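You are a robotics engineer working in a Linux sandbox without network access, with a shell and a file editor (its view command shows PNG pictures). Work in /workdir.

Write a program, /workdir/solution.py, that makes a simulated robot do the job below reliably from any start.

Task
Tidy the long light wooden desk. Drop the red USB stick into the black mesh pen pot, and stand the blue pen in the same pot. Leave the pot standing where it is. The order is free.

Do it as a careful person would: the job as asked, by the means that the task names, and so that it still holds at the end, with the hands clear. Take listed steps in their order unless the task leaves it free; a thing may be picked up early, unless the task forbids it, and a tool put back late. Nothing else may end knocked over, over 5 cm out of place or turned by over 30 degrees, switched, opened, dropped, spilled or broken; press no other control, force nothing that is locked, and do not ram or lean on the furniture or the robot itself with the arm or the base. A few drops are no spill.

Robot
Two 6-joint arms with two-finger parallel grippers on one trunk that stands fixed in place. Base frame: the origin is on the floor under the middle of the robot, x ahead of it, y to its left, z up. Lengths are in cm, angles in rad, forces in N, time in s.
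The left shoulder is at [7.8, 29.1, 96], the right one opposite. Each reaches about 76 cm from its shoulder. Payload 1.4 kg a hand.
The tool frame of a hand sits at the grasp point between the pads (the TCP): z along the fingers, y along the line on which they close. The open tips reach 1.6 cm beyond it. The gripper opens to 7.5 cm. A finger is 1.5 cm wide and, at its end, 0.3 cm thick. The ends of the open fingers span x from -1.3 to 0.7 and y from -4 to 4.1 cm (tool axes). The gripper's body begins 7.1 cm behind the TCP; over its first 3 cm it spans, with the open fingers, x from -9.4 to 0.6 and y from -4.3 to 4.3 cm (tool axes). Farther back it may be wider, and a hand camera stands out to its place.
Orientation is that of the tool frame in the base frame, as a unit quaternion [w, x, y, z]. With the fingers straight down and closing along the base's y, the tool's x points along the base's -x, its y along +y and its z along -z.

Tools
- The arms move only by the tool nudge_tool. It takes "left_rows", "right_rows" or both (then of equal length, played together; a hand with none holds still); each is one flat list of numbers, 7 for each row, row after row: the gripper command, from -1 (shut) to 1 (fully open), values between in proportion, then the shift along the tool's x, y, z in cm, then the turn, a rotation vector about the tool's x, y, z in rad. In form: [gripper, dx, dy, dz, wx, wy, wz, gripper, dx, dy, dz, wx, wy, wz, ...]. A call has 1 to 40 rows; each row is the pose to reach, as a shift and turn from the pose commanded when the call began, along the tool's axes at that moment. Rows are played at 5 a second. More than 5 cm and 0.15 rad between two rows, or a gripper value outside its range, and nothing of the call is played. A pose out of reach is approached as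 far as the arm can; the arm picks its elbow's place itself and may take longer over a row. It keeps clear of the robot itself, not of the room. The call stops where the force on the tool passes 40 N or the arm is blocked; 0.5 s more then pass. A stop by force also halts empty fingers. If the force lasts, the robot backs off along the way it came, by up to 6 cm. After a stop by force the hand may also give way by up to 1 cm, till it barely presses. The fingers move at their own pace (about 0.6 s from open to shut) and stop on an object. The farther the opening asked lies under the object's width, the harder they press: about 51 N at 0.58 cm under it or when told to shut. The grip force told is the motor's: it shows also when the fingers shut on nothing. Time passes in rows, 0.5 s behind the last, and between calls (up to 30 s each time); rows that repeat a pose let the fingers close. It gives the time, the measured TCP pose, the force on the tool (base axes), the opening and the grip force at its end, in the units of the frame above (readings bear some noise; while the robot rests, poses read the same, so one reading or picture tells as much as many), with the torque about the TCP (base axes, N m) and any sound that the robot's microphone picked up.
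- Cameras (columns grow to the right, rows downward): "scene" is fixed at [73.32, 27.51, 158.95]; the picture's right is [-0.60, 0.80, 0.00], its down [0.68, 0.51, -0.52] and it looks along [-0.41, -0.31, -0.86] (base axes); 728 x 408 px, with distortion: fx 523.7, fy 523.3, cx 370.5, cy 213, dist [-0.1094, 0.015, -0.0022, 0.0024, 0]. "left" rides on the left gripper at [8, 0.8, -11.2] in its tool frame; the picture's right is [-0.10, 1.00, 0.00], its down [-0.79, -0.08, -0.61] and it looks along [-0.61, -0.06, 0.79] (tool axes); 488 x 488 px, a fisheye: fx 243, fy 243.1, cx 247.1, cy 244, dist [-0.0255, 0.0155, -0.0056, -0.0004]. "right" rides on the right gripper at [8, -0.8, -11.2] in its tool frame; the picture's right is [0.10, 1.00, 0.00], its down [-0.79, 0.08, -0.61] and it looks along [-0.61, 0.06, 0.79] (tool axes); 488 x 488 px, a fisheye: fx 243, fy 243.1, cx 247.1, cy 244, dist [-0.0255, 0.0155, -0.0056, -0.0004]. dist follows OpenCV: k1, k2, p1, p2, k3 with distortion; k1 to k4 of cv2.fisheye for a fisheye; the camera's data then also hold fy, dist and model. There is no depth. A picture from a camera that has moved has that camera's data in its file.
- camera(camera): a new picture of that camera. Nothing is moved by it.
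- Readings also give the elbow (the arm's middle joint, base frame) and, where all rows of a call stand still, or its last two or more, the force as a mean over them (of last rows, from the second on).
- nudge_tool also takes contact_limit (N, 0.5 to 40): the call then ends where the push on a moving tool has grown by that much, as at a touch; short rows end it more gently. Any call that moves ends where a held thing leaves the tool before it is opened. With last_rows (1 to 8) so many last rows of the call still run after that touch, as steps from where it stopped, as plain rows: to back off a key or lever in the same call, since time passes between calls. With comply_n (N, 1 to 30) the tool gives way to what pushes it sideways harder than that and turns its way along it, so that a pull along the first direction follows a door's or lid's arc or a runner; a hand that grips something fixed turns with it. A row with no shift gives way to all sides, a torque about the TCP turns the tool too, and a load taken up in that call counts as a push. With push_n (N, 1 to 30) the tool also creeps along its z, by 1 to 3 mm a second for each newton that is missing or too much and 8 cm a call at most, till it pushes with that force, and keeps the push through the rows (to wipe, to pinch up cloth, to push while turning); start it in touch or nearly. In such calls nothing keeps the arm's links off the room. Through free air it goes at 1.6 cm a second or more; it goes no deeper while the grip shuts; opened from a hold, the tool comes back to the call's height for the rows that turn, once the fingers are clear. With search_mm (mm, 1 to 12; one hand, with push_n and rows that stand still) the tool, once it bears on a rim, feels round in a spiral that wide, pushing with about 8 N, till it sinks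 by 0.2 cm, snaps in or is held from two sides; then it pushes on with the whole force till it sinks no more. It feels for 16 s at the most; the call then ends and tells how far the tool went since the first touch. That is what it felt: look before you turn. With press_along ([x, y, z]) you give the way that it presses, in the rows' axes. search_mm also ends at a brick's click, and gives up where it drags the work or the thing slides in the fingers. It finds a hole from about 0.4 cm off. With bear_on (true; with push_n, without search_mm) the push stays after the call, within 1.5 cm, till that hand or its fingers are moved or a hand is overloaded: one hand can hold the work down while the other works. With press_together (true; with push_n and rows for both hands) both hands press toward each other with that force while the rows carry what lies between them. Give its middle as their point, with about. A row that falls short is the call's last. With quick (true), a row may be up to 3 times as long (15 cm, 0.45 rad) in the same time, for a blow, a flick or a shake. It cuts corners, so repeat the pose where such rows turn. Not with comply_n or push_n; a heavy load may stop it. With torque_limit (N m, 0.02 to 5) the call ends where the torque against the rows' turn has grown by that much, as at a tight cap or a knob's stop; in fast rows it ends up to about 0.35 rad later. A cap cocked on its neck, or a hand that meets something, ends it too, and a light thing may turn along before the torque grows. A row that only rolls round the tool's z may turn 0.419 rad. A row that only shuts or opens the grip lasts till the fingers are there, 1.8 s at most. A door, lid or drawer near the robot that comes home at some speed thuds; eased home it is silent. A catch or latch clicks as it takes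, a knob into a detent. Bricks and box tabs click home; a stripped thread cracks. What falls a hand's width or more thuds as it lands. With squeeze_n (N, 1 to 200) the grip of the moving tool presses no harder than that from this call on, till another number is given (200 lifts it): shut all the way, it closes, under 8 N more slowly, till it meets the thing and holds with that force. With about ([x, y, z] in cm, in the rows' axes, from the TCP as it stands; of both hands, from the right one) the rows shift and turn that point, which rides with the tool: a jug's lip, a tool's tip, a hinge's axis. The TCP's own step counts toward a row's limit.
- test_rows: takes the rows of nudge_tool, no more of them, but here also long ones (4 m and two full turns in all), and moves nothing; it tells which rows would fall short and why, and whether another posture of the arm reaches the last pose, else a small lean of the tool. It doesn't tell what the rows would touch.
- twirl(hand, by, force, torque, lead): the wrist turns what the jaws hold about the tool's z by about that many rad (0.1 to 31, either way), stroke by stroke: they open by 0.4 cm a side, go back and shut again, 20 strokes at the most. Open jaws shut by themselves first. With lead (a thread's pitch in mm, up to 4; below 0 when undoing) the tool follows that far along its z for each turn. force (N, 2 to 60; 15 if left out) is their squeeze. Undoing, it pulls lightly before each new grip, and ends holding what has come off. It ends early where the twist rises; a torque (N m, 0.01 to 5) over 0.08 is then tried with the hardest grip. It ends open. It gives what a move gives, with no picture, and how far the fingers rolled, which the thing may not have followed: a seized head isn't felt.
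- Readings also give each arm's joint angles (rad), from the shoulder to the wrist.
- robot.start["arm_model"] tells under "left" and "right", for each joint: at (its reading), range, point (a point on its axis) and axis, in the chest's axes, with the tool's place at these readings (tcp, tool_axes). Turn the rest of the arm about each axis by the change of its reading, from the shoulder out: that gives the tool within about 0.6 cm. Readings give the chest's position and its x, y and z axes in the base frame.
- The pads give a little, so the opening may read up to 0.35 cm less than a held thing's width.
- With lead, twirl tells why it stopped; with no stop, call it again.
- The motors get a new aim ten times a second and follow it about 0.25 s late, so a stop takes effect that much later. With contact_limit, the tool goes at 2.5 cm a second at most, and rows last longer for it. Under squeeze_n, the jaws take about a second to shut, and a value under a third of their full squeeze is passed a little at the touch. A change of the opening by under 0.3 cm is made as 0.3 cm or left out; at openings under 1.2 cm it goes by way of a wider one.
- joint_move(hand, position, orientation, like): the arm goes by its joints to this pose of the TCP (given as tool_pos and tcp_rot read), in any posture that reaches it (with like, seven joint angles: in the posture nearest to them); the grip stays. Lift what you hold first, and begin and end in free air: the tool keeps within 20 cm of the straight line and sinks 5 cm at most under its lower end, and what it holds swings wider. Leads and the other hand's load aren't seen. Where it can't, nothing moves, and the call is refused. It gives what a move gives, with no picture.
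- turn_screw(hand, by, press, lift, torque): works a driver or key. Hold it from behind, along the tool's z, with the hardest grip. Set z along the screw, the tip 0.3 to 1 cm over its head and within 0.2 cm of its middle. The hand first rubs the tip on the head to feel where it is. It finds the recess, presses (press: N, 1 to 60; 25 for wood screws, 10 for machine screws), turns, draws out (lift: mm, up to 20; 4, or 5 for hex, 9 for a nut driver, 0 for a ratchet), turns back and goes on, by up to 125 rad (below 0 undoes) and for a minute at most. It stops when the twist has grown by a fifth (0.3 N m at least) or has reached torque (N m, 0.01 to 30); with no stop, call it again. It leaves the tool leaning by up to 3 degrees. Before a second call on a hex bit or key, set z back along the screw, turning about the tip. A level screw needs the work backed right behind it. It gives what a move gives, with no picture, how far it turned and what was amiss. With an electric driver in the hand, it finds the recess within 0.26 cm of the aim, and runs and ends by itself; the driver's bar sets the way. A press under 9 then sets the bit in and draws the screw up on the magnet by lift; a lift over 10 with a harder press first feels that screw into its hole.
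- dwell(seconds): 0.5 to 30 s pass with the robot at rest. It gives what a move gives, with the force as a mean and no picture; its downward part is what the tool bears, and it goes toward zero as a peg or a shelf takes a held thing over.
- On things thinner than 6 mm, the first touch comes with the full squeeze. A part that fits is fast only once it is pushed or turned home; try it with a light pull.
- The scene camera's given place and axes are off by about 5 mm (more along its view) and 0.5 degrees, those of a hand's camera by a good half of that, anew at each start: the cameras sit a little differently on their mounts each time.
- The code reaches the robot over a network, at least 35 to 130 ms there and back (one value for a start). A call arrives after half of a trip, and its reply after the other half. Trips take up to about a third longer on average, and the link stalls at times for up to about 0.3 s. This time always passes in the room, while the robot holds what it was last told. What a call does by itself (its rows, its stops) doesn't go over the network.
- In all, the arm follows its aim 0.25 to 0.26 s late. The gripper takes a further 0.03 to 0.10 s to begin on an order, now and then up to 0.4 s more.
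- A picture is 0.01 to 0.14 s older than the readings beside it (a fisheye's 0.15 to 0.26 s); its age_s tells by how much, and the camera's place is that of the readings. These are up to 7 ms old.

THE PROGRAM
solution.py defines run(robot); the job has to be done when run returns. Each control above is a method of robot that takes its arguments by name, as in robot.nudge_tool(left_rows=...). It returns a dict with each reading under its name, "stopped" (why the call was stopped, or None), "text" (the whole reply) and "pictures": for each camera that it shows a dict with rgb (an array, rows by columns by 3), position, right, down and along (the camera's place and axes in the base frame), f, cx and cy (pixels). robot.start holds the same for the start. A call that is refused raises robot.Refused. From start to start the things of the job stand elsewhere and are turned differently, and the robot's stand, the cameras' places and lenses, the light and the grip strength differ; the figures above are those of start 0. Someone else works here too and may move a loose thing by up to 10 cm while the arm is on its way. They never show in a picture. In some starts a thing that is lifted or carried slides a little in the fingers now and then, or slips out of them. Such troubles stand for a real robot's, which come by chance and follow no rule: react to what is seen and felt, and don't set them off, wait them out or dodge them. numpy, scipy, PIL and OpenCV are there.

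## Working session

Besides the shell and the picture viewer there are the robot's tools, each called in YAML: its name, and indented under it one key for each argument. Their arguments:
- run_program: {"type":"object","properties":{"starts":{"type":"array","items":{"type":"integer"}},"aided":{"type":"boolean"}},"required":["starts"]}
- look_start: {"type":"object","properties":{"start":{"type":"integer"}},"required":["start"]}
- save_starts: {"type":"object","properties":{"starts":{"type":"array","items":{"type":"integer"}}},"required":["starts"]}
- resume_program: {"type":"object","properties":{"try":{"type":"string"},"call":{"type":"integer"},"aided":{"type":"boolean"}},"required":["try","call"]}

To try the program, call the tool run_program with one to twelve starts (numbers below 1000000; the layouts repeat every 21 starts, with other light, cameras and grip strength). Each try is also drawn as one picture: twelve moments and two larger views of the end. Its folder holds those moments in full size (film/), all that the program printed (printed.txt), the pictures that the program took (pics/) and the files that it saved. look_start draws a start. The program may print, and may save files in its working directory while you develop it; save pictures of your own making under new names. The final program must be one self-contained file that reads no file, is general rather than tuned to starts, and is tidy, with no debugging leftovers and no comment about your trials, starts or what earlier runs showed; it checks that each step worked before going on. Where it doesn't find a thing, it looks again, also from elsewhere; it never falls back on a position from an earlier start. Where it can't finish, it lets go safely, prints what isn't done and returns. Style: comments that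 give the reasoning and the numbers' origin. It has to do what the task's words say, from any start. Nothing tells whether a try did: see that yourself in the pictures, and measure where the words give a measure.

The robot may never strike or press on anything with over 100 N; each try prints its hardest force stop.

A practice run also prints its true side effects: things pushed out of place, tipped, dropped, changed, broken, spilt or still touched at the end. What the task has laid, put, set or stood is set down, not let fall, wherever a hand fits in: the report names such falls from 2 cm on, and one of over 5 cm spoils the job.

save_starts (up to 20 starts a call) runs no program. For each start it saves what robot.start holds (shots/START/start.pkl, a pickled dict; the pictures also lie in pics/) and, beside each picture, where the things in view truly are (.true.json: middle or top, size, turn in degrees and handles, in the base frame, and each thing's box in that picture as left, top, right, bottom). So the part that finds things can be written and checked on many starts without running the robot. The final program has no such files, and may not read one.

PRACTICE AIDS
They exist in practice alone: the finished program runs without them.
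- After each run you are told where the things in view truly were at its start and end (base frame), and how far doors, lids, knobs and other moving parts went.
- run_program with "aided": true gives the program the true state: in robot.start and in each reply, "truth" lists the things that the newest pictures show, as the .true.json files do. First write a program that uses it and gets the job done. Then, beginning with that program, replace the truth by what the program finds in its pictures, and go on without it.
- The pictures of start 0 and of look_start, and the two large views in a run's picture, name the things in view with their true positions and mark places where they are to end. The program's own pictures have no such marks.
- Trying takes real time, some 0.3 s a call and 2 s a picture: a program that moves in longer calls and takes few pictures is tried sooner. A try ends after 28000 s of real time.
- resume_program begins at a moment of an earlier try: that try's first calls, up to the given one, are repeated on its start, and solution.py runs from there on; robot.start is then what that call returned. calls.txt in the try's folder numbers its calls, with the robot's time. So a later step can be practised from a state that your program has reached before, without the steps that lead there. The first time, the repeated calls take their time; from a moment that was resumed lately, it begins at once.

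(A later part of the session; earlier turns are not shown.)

```bash
sed -n 330,800p /workdir/solution.py
```

```text
        lead = turned("z", skew) @ turned("y", swing) @ held.lead
        return pads + (reach + slide)[:, None] * lead + np.outer(side, [0, 1, 0]), lead

    def match(changes):
        centre, lead = placed(changes)
        return (thing_match(view, PEN, pos + centre @ axes.T, held.sense * lead @ axes.T)
                - 0.01 * np.log1p((changes / usual) ** 2).sum(axis=1))

    guesses = most * np.random.default_rng(0).uniform(-1, 1, (6000, 4))
    best, score = climb(match, guesses, 0.15 * most)
    (centre,), (lead,) = placed(best[None])
    swing = np.arctan2(lead[2], lead[0])
    return Held(PEN, centre, lead, held.sense, swing) if score > THING_CLEAR else None


def seen_in_pot(view, kind, rim):
    """Whether the thing shows inside the pot that has this rim: the stick as red on the floor,
    the pen as standing on the floor (or on the stick) and leaning on the rim."""
    floor = rim - POT_DEPTH * UP
    if kind is USB:
        x, y = grid(*[np.arange(-3.6, 3.7, 0.2)] * 2)
        spots = floor + np.column_stack([x, y, np.full(len(x), 0.7)])
        red = view.sample(view.colour[USB], spots[np.hypot(x, y) < POT_RADIUS - 0.3])
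        return red.sum() * 0.2 ** 2 > 1.0  # cm2; seen on edge through the mesh it shows twice that

    def match(stands):
        foot_angle, top_angle, height, sense = stands.T
        foot = floor + 3.2 * heading(foot_angle) + np.outer(np.clip(height, 0, 2), UP)
        rising = unit(rim + 3.2 * heading(top_angle) - foot)
        return thing_match(view, PEN, foot + rising * PEN.length / 2, sense[:, None] * rising)

    stands = np.column_stack(grid(all_round(10), all_round(10), [0.2, 1.2], [1, -1]))
    return climb(match, stands, np.array([0.1, 0.1, 0.3, 0]))[1] > THING_FAINT


class Desk:
    """Where the pictures have shown bare wood, kept as level distances from each cell.

    Large gaps in the wood, and all that lies behind it as seen from the robot, are clutter of
    unknown height. So are the bays between them that a 40 cm disc does not fit into: a screen
    overhangs its foot, and the hands' cameras see the wood beneath it."""

    def __init__(self, views, pot):
        def distance_to(cells):
            return ndimage.distance_transform_edt(~cells) * CELL

        wood, specks = apart(TOP, pot) < POT_RADIUS + 2, np.zeros(TOP_X.shape, bool)
        for view in views:
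            # A hand's misread tilt shifts far things too much for a map.
            near = np.linalg.norm(TOP - view.position, axis=-1) < (70 if view.fisheye else np.inf)
            shown = near & (view.sample(view.wood, TOP) > 0.5)
            wood |= shown
            if not view.fisheye:  # small things vanish when the views are joined
                holes = ndimage.binary_closing(shown, iterations=6) & ~shown
                specks |= ndimage.binary_opening(holes)
        labels = ndimage.label(ndimage.binary_opening(wood, iterations=3))[0]
        wood = labels == np.argmax(np.bincount(labels.ravel(), weights=labels.ravel() > 0))
        gaps = np.maximum.accumulate(wood, axis=0) & ~wood & (TOP_X > 20)  # the beam hides the rest
        cores = distance_to(~gaps) > 2.5  # of gaps over 5 cm wide
        self.to_clutter = 20.0 - distance_to(distance_to(cores) > 20.0 + 2.5)  # below 0 inside it
        self.to_edge = distance_to(~ndimage.binary_fill_holes(wood))
        self.to_speck = distance_to(specks | ~wood)

    @staticmethod
    def read(field, points):
        cells = np.moveaxis(points[..., :2] - TOP[0, 0, :2], -1, 0) / CELL
        return ndimage.map_coordinates(field, cells, order=0, mode="nearest")


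# ------------------------------------------------------------------ the arms' geometry

class Linkage:
    """Closed-form kinematics of one arm, sized from the robot's own arm model.

    The arm turns about the vertical, bends three times in that plane, then yaws and rolls at the
    wrist. Its angles are kept as (turn, shoulder, elbow, wrist pitch, yaw, roll), each measured
    from the straight link before it.
    """

    def __init__(self, model, chest):
        moving = [i for i, (low, high) in enumerate(model["range"]) if high > low]
        point = np.array(model["point"])[moving] + chest
        axis = np.array(model["axis"])[moving]
        pos, axes = np.array(model["tcp"]) + chest, np.array(model["tool_axes"]).T
        wrist = point[4] + axis[4] * dot(point[5] - point[4], axis[4])  # where yaw and roll cross
        self.foot = np.array([point[0, 0], point[0, 1], point[1, 2]])
        self.offset = np.linalg.norm(point[1] - self.foot)
        self.lengths = np.linalg.norm(np.diff([*point[1:4], wrist], axis=0), axis=1)
        self.wrist_in_tool = (wrist - pos) @ axes
        angles = self.inverse(pos, axes)
        across = np.cross(UP, heading(angles[0]))
        own_axis = [UP, across, across, across, -heading(angles[0]), axes[:, 2]]
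        sense = np.sign(dot(axis, np.array(own_axis)))
        travel = np.array(model["range"])[moving] - np.array(model["at"])[moving, None]
        self.low, self.high = np.sort(angles[:, None] + sense[:, None] * travel, axis=1).T

    def inverse(self, pos, axes):
        """Angles of the elbow-up posture; NaN where the pose is out of reach."""
        upper, fore, hand = self.lengths
        wrist = pos + axes @ self.wrist_in_tool - self.foot
        turn = np.arctan2(wrist[..., 1], wrist[..., 0])
        out = heading(turn)
        x, z = axes[..., 0], axes[..., 2]
        yaw = np.arcsin(np.clip(dot(z, np.cross(UP, out)), -1, 1))
        pitch = np.arctan2(dot(z, out), z[..., 2]) % (2 * np.pi)
        unrolled = np.cos(pitch)[..., None] * out - np.sin(pitch)[..., None] * UP
        roll = np.arctan2(dot(x, np.cross(z, unrolled)), dot(x, unrolled))
        r = dot(wrist, out) - self.offset - hand * np.sin(pitch)
        h = wrist[..., 2] - hand * np.cos(pitch)
        with np.errstate(invalid="ignore"):
            elbow = np.arccos((r * r + h * h - upper ** 2 - fore ** 2) / (2 * upper * fore))
        shoulder = np.arctan2(r, h) - np.arctan2(fore * np.sin(elbow), upper + fore * np.cos(elbow))
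        return np.stack([turn, shoulder, elbow, pitch - shoulder - elbow, yaw, roll], axis=-1)

    def forward(self, angles):
        """Tool position and axes, and the places of shoulder, elbow, wrist joint and yaw motor."""
        out = heading(angles[..., 0])
        pitch = np.cumsum(angles[..., 1:4], axis=-1)[..., None]
        along = np.sin(pitch) * out[..., None, :] + np.cos(pitch) * UP
        shoulder = self.foot + self.offset * out
        ends = shoulder[..., None, :] + np.cumsum(along * self.lengths[:, None], axis=-2)
        elbow, joint, wrist = np.moveaxis(ends, -2, 0)
        yaw, roll = angles[..., 4, None], angles[..., 5, None]
        across = np.cross(UP, out)
        unrolled = np.cross(across, along[..., 2, :])
        z = np.cos(yaw) * along[..., 2, :] + np.sin(yaw) * across
        x = np.cos(roll) * unrolled + np.sin(roll) * np.cross(z, unrolled)
        axes = np.stack([x, np.cross(z, x), z], axis=-1)
        motor = wrist - 6.5 * unrolled  # it stands out along the yaw axis, opposite the camera
        return wrist - axes @ self.wrist_in_tool, axes, (shoulder, elbow, joint, motor)

    def slack(self, angles):
        """Distance to the nearest joint stop or to the straight elbow; -1 if out of reach."""
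        room = np.minimum(angles - self.low, self.high - angles).min(axis=-1)
        return np.nan_to_num(np.minimum(room, 0.5 * (angles[..., 2] - 0.15)), nan=-1.0)

    def spheres(self, angles, opening=USUAL_OPENING):
        """Centres of the spheres that stand for hand and arm, in the order of RADII."""
        pos, axes, (shoulder, elbow, joint, motor) = self.forward(angles)
        links = [motor, *np.linspace(joint, elbow, 4)[:-1], *np.linspace(elbow, shoulder, 4),
                 shoulder - 6 * UP]
        hand = HAND[:, :3] + np.multiply.outer(opening, SPREAD)
        return np.concatenate([to_base(pos, axes, hand), np.stack(links, axis=-2)], axis=-2)


def hand_spheres():
    """Spheres (x, y, z, radius; tool frame) round the shut hand, from its data and its pictures:
    each finger is a wedge, straight on the camera's side, that thickens from 0.3 to 2.4 cm."""
    fingers = []
    for t in np.linspace(0, 1, 7):
        radius = 0.25 + 1.0 * t
        for y in (radius, -radius):
            fingers.append([0.7 - 0.6 * radius, y, 1.35 - 7.0 * t, radius])
            fingers.append([-0.8 - 7.5 * t, y, 1.35 - 7.3 * t, radius])
    body = [[x, y, -8.5, 2.0] for x in (-7.8, -4.4, -1.0) for y in (-3.2, 0, 3.2)]
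    motors = [[-4.35, 0, z, 3.2] for z in (-12, -15.5, -19)]
    camera = [[8.7, 0, -12, 2.4], [4.5, 0, -12, 1.4], [1.5, 0, -12, 1.4]]
    return np.array(fingers + body + motors + camera)


HAND = hand_spheres()
RADII = np.concatenate([HAND[:, 3], [4.0, 4.5, 4.0, 4.0, 5.0, 4.0, 4.0, 5.0, 4.5]])
FINGERS = np.arange(len(RADII)) < 28
SPREAD = np.outer(np.sign(HAND[:, 1]) * FINGERS[:len(HAND)], [0, 0.5, 0])  # for each cm of opening
OUTBOARD = np.arange(len(RADII)) < len(HAND) + 4  # all that lies beyond the elbow


def box_distance(points, low, high):
    beyond = np.maximum(np.array(low) - points, points - np.array(high))
    return np.linalg.norm(np.maximum(beyond, 0), axis=-1) + np.minimum(beyond.max(axis=-1), 0)


def trunk_distance(points):
    """To the robot's own stand: the beam that carries the arms, its column and the mast."""
    beam = box_distance(points, (-7, -43, 80), (16.5, 43, 86.5))
    column = box_distance(points, (-7, -7, 0), (7, 7, 80))
    return np.minimum(np.minimum(beam, column), np.hypot(points[..., 0], points[..., 1]) - 3)


def pot_distance(points, pot, hollow=False):
    """To the pot as a solid cylinder, or to its 0.3 cm wall alone."""
    radial = apart(points, pot) - POT_RADIUS
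    if hollow:
        radial = np.maximum(radial, -radial - 0.3)
    above = points[..., 2] - RIM_Z
    return (np.hypot(np.maximum(radial, 0), np.maximum(above, 0))
            + np.minimum(np.maximum(radial, above), 0))


FORBIDDEN = 100.0


def shortfall(have, want, least):
    """Cost of a margin: 0 from want on, 1 at least, and FORBIDDEN below that."""
    return (np.maximum(want - have, 0) / (want - least)) ** 2 + FORBIDDEN * (have < least)


@dataclass
class Surroundings:
    """Rates postures of one arm by their room to all that it must not touch."""
    linkage: Linkage
    other_arm: np.ndarray  # its spheres
    pot: np.ndarray  # None, like the desk, until it has been found
    desk: Desk
    bad_postures: list  # in which something went wrong; others are preferred from then on

    def cost(self, angles, load=None, at_pot=False, opening=USUAL_OPENING):
        """load: tool-frame points of a carried thing. at_pot: the fingers may enter the pot.

        The wanted margins cover the arm's lag and its 2 to 6 degrees of misreading."""
        angles = np.atleast_2d(angles)
        slack = self.linkage.slack(angles)
        total = shortfall(slack, 0.25, 0.04) + FORBIDDEN * (slack < 0)
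        ok = slack >= 0
        if not ok.any():
            return total
        every = self.linkage.spheres(angles[ok], np.broadcast_to(opening, ok.shape)[ok])
        spheres, radii, fingers = every[:, OUTBOARD], RADII[OUTBOARD], FINGERS[OUTBOARD]

        def least(distance, part=slice(None)):
            return (distance - radii)[:, part].min(axis=1)

        def gap(points, sizes):
            return (np.linalg.norm(spheres[:, :, None] - points, axis=-1) - sizes).min(axis=2)

        cost = shortfall(least(spheres[..., 2] - DESK_Z, ~fingers), 3.5, 1.3)
        cost += shortfall(least(trunk_distance(spheres)), 3.5, 0.8)
        cost += shortfall(least(gap(self.other_arm[~FINGERS], RADII[~FINGERS]), ~fingers), 8.0, 3.0)
        own = gap(every[:, None, -4:], RADII[-4:])  # the upper arm and shoulder
        cost += shortfall(least(own, slice(len(HAND))), 3.0, 0.5)
        if self.desk is not None:
            to_pot = pot_distance(spheres, self.pot, hollow=at_pot)
            cost += shortfall(least(to_pot, ~fingers), 3.0, 0.9)
            cost += shortfall(least(to_pot, fingers), *((1.2, 0.4) if at_pot else (2.5, 0.6)))
            # The clutter's outline is rough, so it warns early but never forbids.
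            to_clutter = least(Desk.read(self.desk.to_clutter, spheres))
            cost += (np.clip(7.0 - to_clutter, 0, 9.0) / 3.0) ** 2
        if load is not None:
            carried = to_base(*self.linkage.forward(angles[ok])[:2], load)
            cost += shortfall(trunk_distance(carried).min(axis=1), 4.0, 1.5)
            cost += shortfall(pot_distance(carried, self.pot).min(axis=1), 2.5, 1.0)
        for bad in self.bad_postures:
            cost += np.exp(-np.sum((angles[ok] - bad) ** 2, axis=1) / 0.4 ** 2)
        total[ok] += cost
        return total

    def worst(self, positions, axes, **options):
        """For each candidate the highest cost among its positions, all with the same axes."""
        costs = [self.cost(self.linkage.inverse(pos, axes), **options) for pos in positions]
        return np.max(costs, axis=0)


# ------------------------------------------------------------------ planning

HIGH, LOW = 12.0, 2.5  # heights over the grip from which the hand looks; HIGH clears the pot's rim
PITCHES = np.radians(np.arange(-45, 21, 5))  # beyond 20 degrees the gripper's body meets the desk
CAMERA_IN_TOOL = np.array([8.0, 0.0, -11.2])
TIP_CORNERS = np.array([[x, y, 1.6] for x in (-0.9, 0.7) for y in (-0.9, 0.9)])


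@dataclass
class Grip:
    """A way to take a lying thing (or arrays of such ways), told so that it can follow a better
    sighting of the thing.

    The stick is held by its red body. The pen is held near one end, so that the other can reach
    the pot's floor with the fingers still over the rim: just behind the 1.7 cm metal point or
    the 0.9 cm button. Its long part lies on the camera's side, where the fingers are flat."""
    lead: np.ndarray  # roughly the way along the thing that the tool's x points
    pitch: float = 0.0
    side: float = 0.0
    skew: float = 0.0  # about the vertical; by a right angle, the stick is taken by its ends
    slide: float = 0.0  # from the usual place to hold, along lead

    @property
    def endwise(self):
        return np.abs(self.skew) > np.radians(45)

    @property
    def turn(self):
        """By how much the closing fingers turn the thing."""
        return np.where(self.endwise, 0.0, self.skew)

    def sense(self, lying):
        return np.sign(dot(self.lead, lying.axis))

    def span(self, kind):
        return np.where(self.endwise, kind.length, kind.width)

    def opening(self, kind):
        """1.1 cm a side for aiming errors, and what a skew takes from fingers 2.2 cm deep."""
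        taken = self.span(kind) / np.cos(self.turn) + 2 * 2.2 * np.abs(np.tan(self.turn))
        return np.minimum(taken + 2 * 1.1, FULL_OPENING)

    def pose(self, lying):
        """The pose in which the fingertips rest on the desk, either side of the place to hold."""
        sense = self.sense(lying)
        lead = sense[..., None] * lying.axis
        if lying.kind is PEN:  # being turned pushes it outward, so it is then held farther in
            from_end = self.slide + np.where(sense > 0, 2.2, 2.5)
            along = (from_end - PEN.length / 2) * np.cos(self.turn)
        else:
            along = np.where(self.endwise, 0.0, -0.5 * sense)
        spot = lying.centre + lead * along[..., None]
        axes = tool_axes(np.arctan2(lead[..., 1], lead[..., 0]) + self.skew, self.pitch, self.side)
        height = DESK_Z - to_base(np.zeros(3), axes, TIP_CORNERS)[..., 2].min(axis=-1)
        fingers = axes[..., 2]
        return spot + fingers * ((height - LYING_Z) / fingers[..., 2])[..., None], axes

    def held(self, lying):
        """How the thing sits in the fingers once they have closed and turned it."""
        pos, axes = replace(self, skew=self.skew - self.turn).pose(lying)
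        sense = self.sense(lying)
        centre, lead = (lying.centre - pos) @ axes, sense * lying.axis @ axes
        return Held(lying.kind, centre, lead, sense, self.pitch)


def descent_cost(room, pos, axes, opening=USUAL_OPENING):
    way_down = [pos + height * UP for height in (HIGH, HIGH / 2, LOW, 0)]
    return room.worst(way_down, axes, opening=opening)


def grip_cost(room, grip, lying):
    """Of coming down and closing. Skewed fingers swing the thing round as they close, and a pen's
    far end then strikes hard enough to knock the pot away. So it must not swing toward the pot to
    within 3 cm of it, even if it overshoots by half."""
    pos, axes = grip.pose(lying)
    swung = [to_base(pos, turned("z", share * grip.turn), lying.points - pos[..., None, :])
             for share in (0, 0.5, 1, 1.5)]
    gaps = pot_distance(np.array(swung), room.pot).min(axis=-1)
    strikes = gaps.min(axis=0) < np.minimum(gaps[0] - 0.1, 3.0)
    return descent_cost(room, pos, axes, grip.opening(lying.kind)) + FORBIDDEN * strikes


def plan_lift(room, pos, axes, held):
    """Where the lift ends: straight above, or a little aside if the thing would brush the rim."""
    aside = np.vstack([np.zeros(3), 2.5 * heading(all_round(30))])
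    ways = aside + HIGH * UP
    cost = room.worst([pos + share * ways for share in (0.7, 0.85, 1)], axes, load=held.points)
    return pos + ways[np.argmin(cost + 0.3 * aside.any(axis=1))]


def way_in(held, rim, axes):
    """TCP positions with these axes: over the pot, part way in, and where to let go."""
    lead = axes @ held.lead
    if held.kind is PEN:
        def end_at(depth):
            """The pen's end that deep, with the part that is in the pot centred in it."""
            return rim + 0.5 * depth * (lead / -lead[..., 2:] - UP) - axes @ held.end

        return rim + 3.0 * UP - axes @ held.end, end_at(4.0), end_at(POT_DEPTH - 0.4)
    # The stick is let go in the mouth, where it cannot miss and the fingers are still clear.
    level = rim - axes @ held.centre
    hang = np.abs(lead[..., 2:]) * USB.length / 2
    return [level + height * UP for height in (hang + 4, hang + 2, np.maximum(hang - 1, 0.3))]


def pot_look(held, rim, axes):
    """The pose before the way in from which the hand's camera sees the whole pot. Its view is free
    from 20 degrees short of the fingers' direction to 20 beyond, so the hand stands back until
    the pot's middle is well inside that, with the fingers 65 degrees from the vertical at most."""
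    tilt = np.arccos(np.clip(-axes[..., 2, 2], -1, 1))
    capped = np.minimum(tilt, np.radians(65))
    axes = axes @ turned("y", tilt - capped)
    pos = way_in(held, rim, axes)[0] + (3.0 if held.kind is USB else 0.0) * UP
    backward = unit(np.cross(UP, axes[..., 1]))
    camera = pos + axes @ CAMERA_IN_TOOL - (rim - POT_HEIGHT / 2 * UP)
    least, most = (camera[..., 2] * np.tan(capped + np.radians(sight)) - dot(camera, backward)
                   for sight in (-10, 5))
    return pos + backward * np.clip(0, least, most)[..., None], axes


def plan_drop(room, held):
    """The best tool axes with which to bring the held thing into the pot, and their cost."""
    if held.kind is PEN:
        # Leaning, the pen is let go near the way it will rest and the hand need not lie so flat;
        # 15 degrees still leave 2 cm to the wall at floor and rim.
        azimuth, lean = grid(all_round(15), np.radians([5, 10, 15, 20]))
        pitch = held.swing + lean - np.pi / 2
        liking = ((lean - np.radians(15)) / np.radians(20)) ** 2
    else:
        # The steeper the stick hangs, the more room it has in the mouth.
        azimuth, pitch = grid(all_round(15), np.radians(np.arange(-50, 1, 10)))
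        liking = 0.5 * np.cos(held.swing - pitch) ** 2 + (pitch + np.radians(30)) ** 2
    axes = tool_axes(azimuth, pitch)
    look, look_axes = pot_look(held, room.pot, axes)
    over, part, last = way_in(held, room.pot, axes)
    cost = liking + room.worst([part, last], axes, at_pot=True) + np.maximum(
        room.worst([look], look_axes, load=held.points), room.worst([over], axes, load=held.points))
    # An unbent wrist is read most truly.
    cost += 0.15 * np.nan_to_num(room.linkage.inverse(last, axes)[:, 4:] ** 2).sum(axis=1)
    cost += FORBIDDEN * held.endwise  # lying across, the stick barely fits the mouth
    return axes[np.argmin(cost)], cost.min()


def plan_grip(rooms, lying):
    """The hand and its cheapest grip. One from which the thing has no way into the pot still
    serves to lay it down in a handier place, and is rated as such a detour."""
    detour = 4.0
    sides, skews, slides = np.arange(-24, 25, 6), [0, -20, 20, -40, 40], [0.0]
    if lying.kind is PEN:
        slides += [4.8, 9.6]  # its middle and its other end
    else:
        skews += [-90, 90]
    sense, *ways = grid([1, -1], PITCHES, np.radians(sides), np.radians(skews), slides)
    every = Grip(np.outer(sense, lying.axis), *ways)
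    # Upright fingers get the most pad on a thing under 1 cm high. Tilted sideways by 18 degrees,
    # the upper one barely reaches past its middle; by 24 it may pass over it, so that comes last.
    # For the pen a little pitch is worth its price: the hand lies that much less flat at the pot.
    liked = np.radians(10 if lying.kind is PEN else 0)
    liking = (((every.pitch - liked) / np.radians(30)) ** 2
              + np.interp(abs(every.side), np.radians([0, 6, 12, 18, 24]), [0, 0.2, 0.8, 3.5, 7.0])
              + np.interp(abs(every.skew), np.radians([0, 20, 40, 90]), [0, 1.8, 5.0, 3.0])
              + FORBIDDEN * (every.endwise & (every.side != 0)))
    choices = []
    for hand, room in rooms.items():
        cost = liking + grip_cost(room, every, lying)
        for pitch, slide in product(PITCHES, slides):  # the way in depends on these alone
            i = np.argmin(np.where((every.pitch == pitch) & (every.slide == slide), cost, np.inf))
            if cost[i] < FORBIDDEN:
                grip = Grip(every.lead[i], *(way[i] for way in ways))
                onward = detour if slide else min(plan_drop(room, grip.held(lying))[1], detour)
                choices.append((cost[i] + onward, hand, grip))
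    if not choices:
        raise Setback("no hand has room to take it")
    return min(choices, key=lambda choice: choice[0])[1:]


def plan_lay_down(rooms, hand, held):
    """The pose in which this hand lays its load on bare wood, handy for the hand that has the
    best way into the pot."""
    x, y, angle = grid(np.arange(20, 61.0, 4), np.arange(-32, 33.0, 4), all_round(30))
    places = Lying(held.kind, np.column_stack([x, y, np.full(len(x), LYING_Z)]), heading(angle))
    room = rooms[hand]
    pitch = np.clip(held.swing, PITCHES[0], PITCHES[-1])
    pos, axes = Grip(held.sense * places.axis, pitch).pose(places)
    covered = to_base(pos, axes, held.points)
    to_speck, to_edge, to_clutter = (Desk.read(field, covered).min(axis=1) for field in (
        room.desk.to_speck, room.desk.to_edge, room.desk.to_clutter))
    to_trunk = trunk_distance(covered + 12.0 * UP).min(axis=1)  # at the beam's height
    # With 15 cm all round, it can still be taken if someone moves it by 10 cm.
    cost = (descent_cost(room, pos, axes) + shortfall(to_speck, 5.0, 2.5)
            + shortfall(pot_distance(covered, room.pot).min(axis=1), 10.0, 3.0)
            + (np.maximum(15.0 - np.min([to_edge, to_clutter, to_trunk], axis=0), 0) / 7.0) ** 2)
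    anywhere = Lying(held.kind, places.centre[0], places.axis[0])
    well_held = Grip(anywhere.axis).held(anywhere)
    taker = min(rooms.values(), key=lambda each: plan_drop(each, well_held)[1])
    laid = Lying(held.kind, covered.mean(axis=1), places.axis)
    retake = [descent_cost(taker, *Grip(way * laid.axis).pose(laid)) for way in (1, -1)]
    cost += np.minimum(np.min(retake, axis=0), 10.0)  # out of its reach, a second detour will do
    best = np.argmin(cost)
    if cost[best] >= FORBIDDEN:
        raise Setback("there is no room to lay it down")
    return pos[best], axes[best]


def plan_look(room, spot, earlier):
    """Arm angles for a close look at the spot, and their cost. It is put 22 cm ahead of the
    fingers: they do not hide it there, and they stay above a pen that stands in the pot. The camera
    keeps 15 cm from its earlier places if it can, which changes the line of sight by 25 degrees."""
    azimuth, pitch = grid(all_round(30), np.radians([-30, -15, 0, 15]))
    axes = tool_axes(azimuth, pitch)
    pos = spot - 22.0 * axes[..., 2]
    angles = room.linkage.inverse(pos, axes)
    cost = room.cost(angles) + 0.15 * np.nan_to_num(angles[:, 4:] ** 2).sum(axis=1)
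    for place in earlier:
        cost += 3.0 * ramp(-np.linalg.norm(pos + axes @ CAMERA_IN_TOOL - place, axis=1), -15.0, 0)
    return angles[np.argmin(cost)], cost.min()


def resting(hand):
```

```bash
sed -n 800,1283p /workdir/solution.py
```

```text
def resting(hand):
    """Arm angles for resting: folded back in front of its shoulder, well over the desk and out of
    the other arm's way, with the camera toward the middle of the desk."""
    inward = -1 if hand == "left" else 1
    return np.array([0.05 * inward, -0.3, 1.8, 1.3, 0.2 * inward, -0.3 * inward])


# ------------------------------------------------------------------ moving

class Link:
    """The robot, with its newest readings."""

    def __init__(self, robot):
        self.robot = robot
        self.reading = robot.start
        self.wood = {camera: wood_tone(robot.start["pictures"][camera]) for camera in CAMERAS}

    def nudge(self, hand, rows, squeeze):
        try:
            self.reading = self.robot.nudge_tool(**{hand + "_rows": rows}, squeeze_n=squeeze)
        except self.robot.Refused as refusal:
            raise Setback(f"a move was refused ({refusal})") from refusal

    def picture(self, camera, reply=None):
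        """A new picture, or the one in an earlier reply."""
        reply = reply or self.robot.camera(camera=camera)
        return View(reply["pictures"][camera], self.wood[camera])


class Arm:
    """One arm. Rows count from the commanded pose, which the robot does not report, so it is
    tracked here as aim; the soft joints leave the tool up to a centimetre from it."""

    GENTLE, FIRM = 6.0, 200.0  # squeezes in N: under 8 the fingers close slowly, 200 is no limit

    def __init__(self, link, hand):
        self.link, self.hand = link, hand
        start = link.robot.start
        self.linkage = Linkage(start["arm_model"][hand], np.array(start["chest position"]))
        self.aim = self.pose
        self.opening = self.width
        self.bad_postures = []

    @property
    def pose(self):
        w, x, y, z = self.link.reading[self.hand + "_tcp_rot"]
        return (np.array(self.link.reading[self.hand + "_tool_pos"], float),
                Rotation.from_quat([x, y, z, w]).as_matrix())

    @property
    def width(self):
        return self.link.reading[self.hand + "_width"]

    @property
    def holds(self):
        """Shut on nothing, the fingers read under 0.2 cm; on the pen or a stick, 0.7 at least."""
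        return self.opening == 0 and self.width > 0.5

    @property
    def upward_force(self):
        return self.link.reading[self.hand + "_contact_force"][2]

    @property
    def angles(self):
        """Of the measured pose, or the nearest in reach: the model's arm may be a little short."""
        pos, axes = self.pose
        nearer = pos + np.outer(np.arange(0, 3, 0.2), unit(self.linkage.foot - pos))
        angles = self.linkage.inverse(nearer, np.broadcast_to(axes, (len(nearer), 3, 3)))
        return angles[np.argmax(~np.isnan(angles).any(axis=1))]

    def look(self):
        return self.link.picture(self.hand)

    def hindered(self, why):
        """A setback for which the arm's posture may be to blame."""
        self.bad_postures.append(self.angles)
        return Setback(why)

    def play(self, positions, axes, squeeze=FIRM):
        """Pass through these poses, one a row."""
        gripper = float(np.clip(2 * self.opening / FULL_OPENING - 1, -1, 1))
        while len(positions):
            pos, frame = self.aim
            turns = Rotation.from_matrix(frame.T @ axes).as_rotvec()
            # Rotation vectors grow unevenly toward half a turn, so a long turn takes two calls.
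            count = min([40, len(positions), *np.flatnonzero(np.linalg.norm(turns, axis=1) > 2.0)])
            rows = np.column_stack([np.full(len(turns), gripper), (positions - pos) @ frame, turns])
            self.link.nudge(self.hand, rows[:count].ravel().tolist(), squeeze)
            self.aim = positions[count - 1], axes[count - 1]
            positions, axes = positions[count:], axes[count:]
            stopped = self.link.reading["stopped"]
            if stopped or np.linalg.norm(self.pose[0] - self.aim[0]) > 3.5:
                self.aim = self.pose  # a stop or a row that falls short resets the commanded pose
                if "left the tool" in str(stopped):
                    raise Setback("it slipped out of the fingers")
                raise self.hindered(f"the {self.hand} arm did not get through its move ({stopped})")

    def glide(self, pose_at, pace):
        """Follow pose_at(0..1), easing in and out, at up to pace cm and 0.1 rad a row."""
        fine = np.linspace(0, 1, 60)
        positions, axes = pose_at(fine)
        turns = Rotation.from_matrix(np.swapaxes(axes[:-1], 1, 2) @ axes[1:]).magnitude()
        rows = np.maximum(np.linalg.norm(np.diff(positions, axis=0), axis=1) / pace, turns / 0.1)
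        spent = np.concatenate([[0], np.cumsum(rows + 1e-9)])
        count = int(np.ceil(1.3 * spent[-1]))
        t = np.arange(1, count + 1) / count
        eased = t - 0.3 * np.sin(2 * np.pi * t) / (2 * np.pi)
        self.play(*pose_at(np.interp(eased * spent[-1], spent, fine)))

    def shift(self, by, axes=None, pace=2.0):
        """Move the aim along a straight line, turning to the given axes on the way."""
        start, frame = self.aim
        turn = np.zeros(3) if axes is None else Rotation.from_matrix(frame.T @ axes).as_rotvec()
        self.glide(lambda t: (start + np.outer(t, by),
                              frame @ Rotation.from_rotvec(np.outer(t, turn)).as_matrix()), pace)

    def steer(self, pos, axes=None, within=np.inf, pace=2.0):
        """Bring the measured position there, moving the aim by what is missing, and correct it
        until the level error is within the bound; friction allows about 0.2 cm."""
        for _ in range(4):
            self.shift(pos - self.pose[0], axes, pace)
            miss = pos - self.pose[0]
            if np.hypot(*miss[:2]) < within and abs(miss[2]) < 2 * within:
                return

    def travel(self, room, goal, load=None):
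        """Go to the goal's angles by joint moves, through higher poses if that gives more room."""
        start = self.linkage.inverse(*self.aim)
        if np.isnan(start).any():
            start = self.angles

        def raised(angles, by):
            pos, axes, _ = self.linkage.forward(angles)
            return self.linkage.inverse(pos + by * UP, axes)

        def along(stops, t):
            return np.column_stack([np.interp(t, np.linspace(0, 1, len(stops)), joint)
                                    for joint in np.transpose(stops)])

        def costs(stops):
            return room.cost(along(stops, np.linspace(0, 1, 12 * len(stops))[1:]), load)

        def rating(stops):
            """The mean tells ways apart whose worst moment is their common start or goal."""
            each = costs(stops)
            return each.max() + 3 * each.mean() + 0.1 * len(stops)

        ways = [[start, goal], [start, resting(self.hand), goal]]
        for by in (4.0, 8.0, 14.0):
            ways += [[start, raised((start + goal) / 2, by), goal],
                     [start, raised(start, by), raised(goal, by), goal]]
        way = min(ways, key=rating)
        # An arm that already stands too near something may still move away from it.
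        if costs(way).max() >= FORBIDDEN + room.cost(start, load):
            self.bad_postures.append(goal)
            raise Setback(f"there is no clear way for the {self.hand} arm")
        self.glide(lambda t: self.linkage.forward(along(way, t))[:2], pace=3.5)

    def set_opening(self, opening, squeeze=FIRM):
        """Move the fingers only; four still rows give them time to arrive."""
        self.opening = opening
        self.play(np.array([self.aim[0]] * 4), np.array([self.aim[1]] * 4), squeeze)

    def close(self, span):
        """Shut on a thing that wide: gently at first, so that it is not flicked. A hand that is
        tilted sideways would lift its lower finger off the desk, and is aimed that much lower."""
        rise = abs(self.aim[1][2, 1]) * (self.opening - span) / 2
        if rise > 0.3:  # a smaller one is taken up by the push with which it rests on the desk
            self.shift(-rise * UP)
        self.set_opening(0.0, self.GENTLE)
        self.set_opening(0.0)

    def sink(self, lowest):
        """Go down in steps until something stops the hand, or to the lowest height.

        Joint friction swamps a light force, but the height tells: two steps of 0.4 cm that the
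        hand does not follow are a touch of some 5 N. A folded arm is so much stiffer that one
        such step shows plainly in the force."""
        stalls = 0
        for _ in range(10):
            height, push = self.pose[0][2], self.upward_force
            if height < lowest:
                return
            self.shift(-0.4 * UP)
            stalls = stalls + 1 if height - self.pose[0][2] < 0.1 else 0
            if stalls == 2 or (stalls == 1 and self.upward_force > push + 5.0):
                return

    def touch_down(self, expected_z):
        """Rest the fingertips on the desk. Heights are read to some millimetres, and tilted open
        fingers touch up to 0.7 cm early."""
        above = self.pose[0][2] - expected_z
        if above > 1.0:
            self.shift((0.5 - above) * UP, pace=0.8)
        self.sink(expected_z - 0.8)
        if self.pose[0][2] > expected_z + 1.5:
            raise self.hindered("the hand did not get down to the desk")


# ------------------------------------------------------------------ the job

ROUNDS = 12  # for each thing; every slip, and every time that it is moved, costs one
# A close look takes in some 30 cm round its spot, so these cover all that the arms reach.
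SEARCH_SPOTS = [np.array([x, y, DESK_Z]) for x in (48.0, 28.0) for y in (0.0, -25.0, 25.0)]


def agree(a, b, distance, degrees):
    """Whether two sightings of a lying thing differ by less than that."""
    parallel = abs(dot(a.axis, b.axis)) > np.cos(np.radians(degrees))
    return parallel and apart(a.centre, b.centre) < distance


class Job:
    """One arm works at a time while the other rests."""

    def __init__(self, robot):
        self.link = Link(robot)
        self.arms = {hand: Arm(self.link, hand) for hand in HANDS}
        self.arm = self.arms["left"]  # the one at work
        self.pot = None  # the middle of its rim
        self.desk = None
        self.held = None
        self.last_seen = None  # where the thing in work last lay
        self.maybe_in_pot = False

    def room(self, hand):
        """The surroundings of this arm, with the other at rest."""
        arm, other = self.arms[hand], self.arms[HANDS[hand == "left"]]
        return Surroundings(arm.linkage, other.linkage.spheres(resting(other.hand)),
                            self.pot, self.desk, arm.bad_postures)

    def rooms(self):
        return {hand: self.room(hand) for hand in HANDS}

    def rest(self, hands=HANDS):
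        for hand in hands:
            if not np.allclose(self.arms[hand].angles, resting(hand), atol=0.1):
                self.arm = self.arms[hand]
                self.arm.travel(self.room(hand), resting(hand))

    def go(self, hand, angles):
        self.rest(set(HANDS) - {hand})
        self.arm = self.arms[hand]
        self.arm.travel(self.room(hand), angles, self.held and self.held.points)

    def go_to_pose(self, hand, pos, axes):
        self.go(hand, self.arms[hand].linkage.inverse(pos, axes))

    def back_off(self):
        """Straight up, the way the hand came down, until it and its load are clear of the pot.
        A slip can stop this move too, so it is tried more than once."""
        for _ in range(3):
            points = np.vstack([HAND[:, :3], self.held.points]) if self.held else HAND[:, :3]
            missing = RIM_Z + 3.0 - to_base(*self.arm.pose, points)[:, 2].min()
            try:
                if missing > 1.0:
                    self.arm.shift(missing * UP)
                return
            except Setback as setback:
                print(f"Backing off: {setback}.")

    def look_closely(self, spot, earlier=()):
        """A picture of the spot by the hand that has the most room there, or None."""
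        plans = {hand: plan_look(self.room(hand), spot, earlier) for hand in HANDS}
        hand = min(HANDS, key=lambda each: plans[each][1] + 0.5 * (each != self.arm.hand))
        if plans[hand][1] >= FORBIDDEN:
            return None
        self.go(hand, plans[hand][0])
        return self.arm.look()

    def close_looks(self, spots):
        return filter(None, map(self.look_closely, spots))

    def survey(self):
        """Find the pot and map the desk. The first picture shows what the resting arms hide."""
        self.rest()
        views = [self.link.picture(camera) for camera in CAMERAS]
        views.append(self.link.picture("scene", self.link.robot.start))
        fixed = [view for view in views if not view.fisheye]
        for view in chain(fixed, self.close_looks(SEARCH_SPOTS)):
            pot = find_pot(view)
            if pot is not None:
                self.pot, self.desk = pot, Desk(views, pot)
                return
        raise Setback("the pot is nowhere to be seen")

    def sight_pot(self, view):
        """The rim as the hand's camera shows it, or None. Hand and scene camera disagree by up to
        3.5 cm; more means that the pot has been moved, and that the plan no longer holds."""
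        rim = fit_pot(view, self.pot)
        if rim is not None and apart(rim, self.pot) > 5.0:
            self.pot[:2] = rim[:2]
            raise Setback("the pot is not where it was seen before")
        return rim

    def require_pot(self, view):
        """The same where the pot has to show. If it does not, the scene camera seeks it anew."""
        rim = view and self.sight_pot(view)
        if rim is None:
            elsewhere = find_pot(self.link.picture("scene"))
            self.pot = self.pot if elsewhere is None else elsewhere
            raise self.arm.hindered("the pot does not show from there")
        return rim

    def locate(self, kind):
        """Look for the thing: at first from afar, later where it last lay, then all over."""
        if self.last_seen is None:
            self.rest()
            first = map(self.link.picture, CAMERAS)
        else:
            first = self.close_looks([self.last_seen])
        for view in chain(first, self.close_looks(SEARCH_SPOTS)):
            lying = find_lying(view, kind)
            if lying:
                self.last_seen = lying.centre
                return lying
        self.last_seen = None
        raise Setback("it is nowhere to be seen")

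    def sight_again(self, view, lying):
        seen = find_lying(view, lying.kind)
        if seen is None:
            raise self.arm.hindered("it does not show under the hand")
        self.last_seen = seen.centre
        return seen

    def hover(self, lying):
        """Bring a hand over the thing. Plan anew if its camera shows the thing elsewhere or the
        grip tighter than planned; each time less is asked, since no two looks agree fully."""
        for leeway in (0.5, 2.0, FORBIDDEN / 2):
            hand, grip = plan_grip(self.rooms(), lying)
            bearable = grip_cost(self.room(hand), grip, lying) + leeway
            pos, axes = grip.pose(lying)
            self.arms[hand].opening = grip.opening(lying.kind)
            self.go_to_pose(hand, pos + HIGH * UP, axes)
            view, planned = self.arm.look(), lying
            lying = self.sight_again(view, planned)
            # Where the hand may meet the pot, one picture of both tells their distance best.
            rim = self.sight_pot(view) if apart(lying.centre, self.pot) < 20.0 else None
            if rim is not None:
                self.pot[:2] = rim[:2]
            roomy = grip_cost(self.room(hand), grip, lying) < bearable
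            if roomy and agree(lying, planned, 4.0, 20):
                return grip, lying
        raise Setback("the looks do not agree on where it lies")

    def pick(self, lying):
        """Take the thing and lift it. The nearer the hand, the less its misread tilt matters, so
        the last aim is taken with the fingertips just over the thing."""
        grip, lying = self.hover(lying)
        arm, (pos, axes) = self.arm, grip.pose(lying)
        arm.steer(pos + (HIGH - 1.0) * UP, axes)
        arm.steer(pos + LOW * UP, within=0.4)
        from_above, lying = lying, self.sight_again(arm.look(), lying)
        if not agree(lying, from_above, 2.5, 15):
            raise Setback("it was moved while the hand came down")
        self.maybe_in_pot = False
        pos, axes = grip.pose(lying)
        arm.steer(pos + LOW * UP, axes, within=0.25)
        arm.touch_down(pos[2])
        self.held = grip.held(lying)  # the fingers may have it even if their move is stopped
        arm.close(grip.span(lying.kind))
        if not arm.holds or arm.width > grip.span(lying.kind) + 0.6:
            self.let_go()
            raise arm.hindered("the fingers did not close on it")
        arm.shift(plan_lift(self.room(arm.hand), pos, axes, self.held) - arm.aim[0])

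    def check_hold(self):
        """Make sure that the thing is still held, and see how the pen sits in the fingers now."""
        if not self.arm.holds:
            raise Setback("it slipped out of the fingers")
        if self.held.kind is PEN:
            pen = pen_in_hand(self.arm.look(), self.arm.pose, self.held)
            if pen is None:
                self.regrip()
            self.held = pen

    def let_go(self):
        """Open just enough to free the thing, so that the fingers sweep against nothing."""
        self.arm.set_opening(self.arm.width + 1.3)
        self.held = None

    def lay_down(self):
        self.back_off()
        pos, axes = plan_lay_down(self.rooms(), self.arm.hand, self.held)
        self.go_to_pose(self.arm.hand, pos + HIGH * UP, axes)
        self.last_seen = pos + axes @ self.held.centre
        self.arm.steer(pos + LOW * UP)
        self.arm.touch_down(pos[2])
        self.arm.shift(0.6 * UP)  # eases the push, or the hand would jump down as it opens
        self.let_go()
        self.back_off()

    def regrip(self):
        self.lay_down()
        raise Setback("it was laid down for a better grip")

    def place(self):
        """Bring the held thing into the pot and let go. The pot is sighted by the camera of the
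        same hand, so the hand's misreading drops out as the thing closes in on it."""
        arm = self.arm
        self.check_hold()
        planned = self.held
        axes, cost = plan_drop(self.room(arm.hand), planned)
        if cost >= FORBIDDEN:
            self.regrip()
        self.maybe_in_pot = True
        self.go_to_pose(arm.hand, *pot_look(planned, self.pot, axes))
        rim = self.require_pot(arm.look())
        rim[2] = max(rim[2], RIM_Z)  # seen from the side, a misread tilt may put it too low
        arm.steer(way_in(planned, rim, axes)[0], axes)
        self.check_hold()
        if abs(self.held.swing - planned.swing) > np.radians(12):  # it would lean against the wall
            raise Setback("it swung in the fingers")
        arm.steer(way_in(self.held, rim, arm.pose[1])[0], within=0.4)
        arm.steer(way_in(self.held, rim, arm.pose[1])[1])
        # This close, the pot's foot may lie outside the picture and the rim show edge-on.
        from_afar, rim = rim, fit_pot(arm.look(), rim, spread=1.0, least=POT_SEEN / 2)
        if rim is None or apart(rim, from_afar) > 2.5:
            raise arm.hindered("it is not over the middle of the pot")
        _, part, last = way_in(self.held, rim, arm.pose[1])
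        arm.steer(part, within=0.3)
        arm.steer(last + (1.5 if self.held.kind is PEN else 0.0) * UP, pace=1.0)
        if self.held.kind is PEN:  # it may meet the stick, up to 1.8 cm high, before the floor
            arm.sink(last[2] + 0.2)
        self.let_go()
        arm.shift(4.0 * UP - 6.0 * arm.aim[1][:, 2])  # back along the fingers, and up off the pen
        self.back_off()

    def shows_in_pot(self, kind):
        """Two looks from different sides have to agree: in a single one, a leaning pen may point
        straight at the camera, and one that lies behind the pot may seem to stand in it."""
        places, votes = [], []
        while max(votes.count(True), votes.count(False)) < 2:
            view = self.look_closely(self.pot - POT_HEIGHT / 2 * UP, places)
            votes.append(seen_in_pot(view, kind, self.require_pot(view)))
            places.append(view.position)
        return votes[-1]

    def put_in_pot(self, kind):
        """Work on the thing until it shows in the pot; tells whether it does."""
        self.last_seen, self.maybe_in_pot = None, False
        for _ in range(ROUNDS):
            try:
                if self.desk is None:
                    self.survey()
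                if self.held is None:
                    if self.maybe_in_pot and self.shows_in_pot(kind):
                        return True
                    self.pick(self.locate(kind))
                self.place()
            except Setback as setback:
                print(f"The {kind.name}: {setback}.")
                self.recover()
        return False

    def recover(self):
        self.back_off()
        if not self.arm.holds:
            self.held = None

    def withdraw(self):
        """Lay down what is still held and rest both arms; tells whether that worked."""
        for _ in range(3):
            try:
                if self.held:
                    self.lay_down()
                self.rest()
                return True
            except Setback as setback:
                print(f"Withdrawing: {setback}.")
                self.recover()
        return False


def run(robot):
    job = Job(robot)
    for kind in (USB, PEN):
        if job.held is None and job.put_in_pot(kind):
            print(f"The {kind.name} is in the pot.")
        else:
            print(f"Not done: the {kind.name} is not in the pot.")
        if not job.withdraw():
            print("Not done: the hands are not clear.")
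```

run_program:
  starts: [600,601,602,603,604,605,606,607,608,609,610,611]

```text
start 600: the program ran to its end; ended at 105 s after 78 calls; force stops 0; side effects: none; picture: runs/029_start600/film.png
truly, at the start (base frame, cm): usb stick middle [56.3, -10.9, 70.4], turned -5.0 degrees; pen pot middle [53.0, -0.9, 74.9], turned -6.0 degrees; pen middle [62.0, 12.6, 70.5], turned 116.0 degrees
truly, at the end (base frame, cm): usb stick middle [53.7, -1.3, 70.8], turned 76.0 degrees; pen pot middle [53.0, -0.9, 74.9], turned -6.0 degrees; pen middle [54.5, -2.2, 77.2], turned -33.0 degrees
The USB stick is in the pot.
The pen is in the pot.

start 601: the program ran to its end; ended at 184 s after 115 calls; force stops 0; side effects: none; picture: runs/029_start601/film.png
truly, at the start (base frame, cm): usb stick middle [41.7, -3.3, 70.4], turned -80.0 degrees; pen pot middle [37.7, 5.4, 74.9], turned 33.0 degrees; pen middle [25.1, 5.7, 70.5], turned 46.0 degrees; aa battery middle [54.5, -11.7, 70.7], turned 45.0 degrees
truly, at the end (base frame, cm): usb stick middle [38.5, 4.6, 70.8], turned -113.0 degrees; pen pot middle [37.7, 5.4, 74.9], turned 33.0 degrees; pen middle [40.0, 4.2, 78.1], turned -31.0 degrees; pink plastic box middle [25.8, 56.9, 75.5], turned 53.0 degrees; aa battery middle [54.5, -11.7, 70.7], turned 45.0 degrees; thick old television middle [71.2, 29.2, 99.0], turned -40.0 degrees
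The USB stick: it does not show under the hand.
The USB stick is in the pot.
The pen: it slipped out of the fingers.
The pen: it slipped out of the fingers.
The pen is in the pot.

start 602: the program ran to its end; ended at 129 s after 81 calls; force stops 0; side effects: none; picture: runs/029_start602/film.png
truly, at the start (base frame, cm): usb stick middle [49.7, -1.6, 70.4], turned -107.0 degrees; pen pot middle [31.7, -3.3, 74.9], turned 34.0 degrees; pen middle [28.0, 15.8, 70.5], turned 36.0 degrees; aa battery middle [52.7, -9.8, 70.7], turned 45.0 degrees; pink plastic box middle [29.3, 53.4, 75.5], turned 53.0 degrees
truly, at the end (base frame, cm): usb stick middle [31.4, -2.6, 70.8], turned -177.0 degrees; pen pot middle [31.8, -3.3, 74.9], turned 34.0 degrees; pen middle [32.0, -4.0, 76.3], turned -72.0 degrees; pink plastic box middle [29.3, 53.4, 75.5], turned 53.0 degrees; aa battery middle [52.7, -9.8, 70.7], turned 45.0 degrees
The USB stick is in the pot.
The pen is in the pot.

start 603: the program ran to its end; ended at 99 s after 75 calls; force stops 0; side effects: none; picture: runs/029_start603/film.png
truly, at the start (base frame, cm): usb stick middle [55.2, -12.3, 70.4], turned 17.0 degrees; pen pot middle [41.4, -6.0, 74.9], turned 9.0 degrees; pen middle [26.1, 16.8, 70.5], turned -41.0 degrees
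truly, at the end (base frame, cm): usb stick middle [41.7, -7.1, 70.8], turned -159.0 degrees; pen pot middle [41.4, -6.0, 74.9], turned 9.0 degrees; pen middle [42.3, -7.8, 77.0], turned -57.0 degrees; aa battery middle [54.1, -21.8, 70.7], turned 45.0 degrees; pink plastic box middle [25.8, 56.9, 75.5], turned 53.0 degrees; thick old television middle [71.2, 29.2, 99.0], turned -40.0 degrees
The USB stick is in the pot.
The pen is in the pot.

start 604: the program ran to its end; ended at 122 s after 79 calls; force stops 0; side effects: none; picture: runs/029_start604/film.png
truly, at the start (base frame, cm): usb stick middle [51.8, -2.6, 70.4], turned 14.0 degrees; pen pot middle [35.0, 5.7, 74.9], turned -130.0 degrees; pen middle [26.9, 20.9, 70.5], turned -64.0 degrees; thick old television middle [71.2, 36.3, 99.0], turned -40.0 degrees
truly, at the end (base frame, cm): usb stick middle [35.2, 6.7, 70.8], turned 9.0 degrees; pen pot middle [35.1, 5.7, 74.9], turned -130.0 degrees; pen middle [35.6, 5.3, 76.2], turned 129.0 degrees; aa battery middle [55.4, -5.4, 70.7], turned 45.0 degrees; pink plastic box middle [25.8, 64.0, 75.5], turned 53.0 degrees
The USB stick: it was moved while the hand came down.
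The USB stick is in the pot.
The pen is in the pot.

start 605: the program ran to its end; ended at 124 s after 87 calls; force stops 0; side effects: none; picture: runs/029_start605/film.png
truly, at the start (base frame, cm): usb stick middle [45.0, -21.0, 70.4], turned 132.0 degrees; pen pot middle [40.3, -2.4, 74.9], turned 104.0 degrees; pen middle [32.8, 10.5, 70.5], turned -165.0 degrees
truly, at the end (base frame, cm): usb stick middle [40.7, -2.5, 70.8], turned -143.0 degrees; pen pot middle [40.3, -2.4, 74.9], turned 104.0 degrees; pen middle [40.8, -2.7, 76.2], turned 131.0 degrees; pink plastic box middle [25.8, 56.9, 75.5], turned 53.0 degrees; aa battery middle [62.0, -19.2, 70.7], turned 45.0 degrees; thick old television middle [71.2, 29.2, 99.0], turned -40.0 degrees
The USB stick: it does not show under the hand.
The USB stick is in the pot.
The pen is in the pot.

start 606: the program ran to its end; ended at 108 s after 76 calls; force stops 0; side effects: none; picture: runs/029_start606/film.png
truly, at the start (base frame, cm): usb stick middle [44.3, -23.8, 70.4], turned -118.0 degrees; pen pot middle [32.3, -13.5, 74.9], turned -123.0 degrees; pen middle [24.7, -0.8, 70.5], turned 15.0 degrees; aa battery middle [35.3, -45.0, 70.7], turned 0.0 degrees; white paper tissue middle [52.4, -60.4, 81.7], its own corners [[54.3, -66.0, 75.2], [51.3, -54.8, 75.4], [51.1, -52.5, 88.1], [53.2, -68.2, 88.1]], 11% lying open
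truly, at the end (base frame, cm): usb stick middle [32.2, -14.2, 70.8], turned -83.0 degrees; pen pot middle [32.3, -13.6, 74.9], turned -123.0 degrees; pen middle [33.4, -15.9, 78.1], turned -64.0 degrees; aa battery middle [35.3, -45.0, 70.7], turned 0.0 degrees; pink plastic box middle [63.5, 22.0, 75.5], turned 8.0 degrees; white paper tissue middle [52.4, -60.4, 81.7], its own corners [[54.3, -66.0, 75.2], [51.3, -54.8, 75.4], [51.1, -52.5, 88.1], [53.2, -68.2, 88.1]], 11% lying open
The USB stick is in the pot.
The pen is in the pot.

start 607: the program ran to its end; ended at 156 s after 100 calls; force stops 0; side effects: none; picture: runs/029_start607/film.png
truly, at the start (base frame, cm): usb stick middle [59.1, -16.8, 70.4], turned 108.0 degrees; pen pot middle [45.3, -10.1, 74.9], turned 131.0 degrees; pen middle [46.8, 8.1, 70.5], turned -133.0 degrees
truly, at the end (base frame, cm): usb stick middle [45.2, -9.6, 71.3], turned -123.0 degrees; pen pot middle [45.3, -10.1, 74.9], turned 131.0 degrees; pen middle [45.2, -10.6, 76.3], turned 124.0 degrees; pink plastic box middle [29.4, 53.4, 75.5], turned 53.0 degrees
The USB stick is in the pot.
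The pen: it slipped out of the fingers.
The pen is in the pot.

start 608: the program ran to its end; ended at 98 s after 71 calls; force stops 0; side effects: none; picture: runs/029_start608/film.png
truly, at the start (base frame, cm): usb stick middle [58.5, -22.1, 70.4], turned -67.0 degrees; pen pot middle [46.7, 3.5, 74.9], turned -12.0 degrees; pen middle [33.3, 19.7, 70.5], turned 2.0 degrees
truly, at the end (base frame, cm): usb stick middle [46.0, 4.4, 70.8], turned -148.0 degrees; pen pot middle [46.7, 3.6, 74.9], turned -12.0 degrees; pen middle [48.7, 2.5, 77.9], turned -26.0 degrees; pink plastic box middle [29.4, 60.5, 75.5], turned 53.0 degrees
The USB stick is in the pot.
The pen is in the pot.

start 609: the program ran to its end; ended at 160 s after 110 calls; force stops 0; side effects: none; picture: runs/029_start609/film.png
truly, at the start (base frame, cm): usb stick middle [45.0, -11.7, 70.4], turned 57.0 degrees; pen pot middle [54.7, 7.9, 74.9], turned 107.0 degrees; pen middle [36.2, 13.9, 70.5], turned -40.0 degrees
truly, at the end (base frame, cm): usb stick middle [55.4, 7.5, 70.8], turned 76.0 degrees; pen pot middle [54.8, 7.9, 74.9], turned 107.0 degrees; pen middle [55.0, 7.1, 76.3], turned -37.0 degrees; pink plastic box middle [29.4, 60.5, 75.5], turned 53.0 degrees
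The USB stick is in the pot.
The pen: it was laid down for a better grip.
The pen is in the pot.

start 610: the program ran to its end; ended at 116 s after 76 calls; force stops 0; side effects: none; picture: runs/029_start610/film.png
truly, at the start (base frame, cm): usb stick middle [56.8, -26.3, 70.4], turned 45.0 degrees; pen pot middle [37.5, -10.0, 74.9], turned 11.0 degrees; pen middle [52.7, 3.9, 70.5], turned 126.0 degrees
truly, at the end (base frame, cm): usb stick middle [37.1, -9.7, 70.8], turned 37.0 degrees; pen pot middle [37.5, -10.0, 74.9], turned 11.0 degrees; pen middle [40.2, -9.1, 78.2], turned 13.0 degrees; pink plastic box middle [25.8, 56.9, 75.5], turned 53.0 degrees; thick old television middle [71.2, 29.2, 99.0], turned -40.0 degrees
The USB stick is in the pot.
The pen is in the pot.

start 611: the program ran to its end; ended at 109 s after 76 calls; force stops 0; side effects: none; picture: runs/029_start611/film.png
truly, at the start (base frame, cm): usb stick middle [55.9, -15.9, 70.4], turned 25.0 degrees; pen pot middle [42.1, -2.3, 74.9], turned 173.0 degrees; pen middle [33.3, 15.6, 70.5], turned -80.0 degrees; thick old television middle [67.7, 32.7, 99.0], turned -40.0 degrees
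truly, at the end (base frame, cm): usb stick middle [42.2, -2.0, 70.8], turned -129.0 degrees; pen pot middle [42.1, -2.3, 74.9], turned 173.0 degrees; pen middle [42.8, -2.4, 76.2], turned 139.0 degrees; thick old television middle [67.7, 32.7, 99.0], turned -40.0 degrees; pink plastic box middle [22.3, 60.5, 75.5], turned 53.0 degrees
The USB stick is in the pot.
The pen is in the pot.
```

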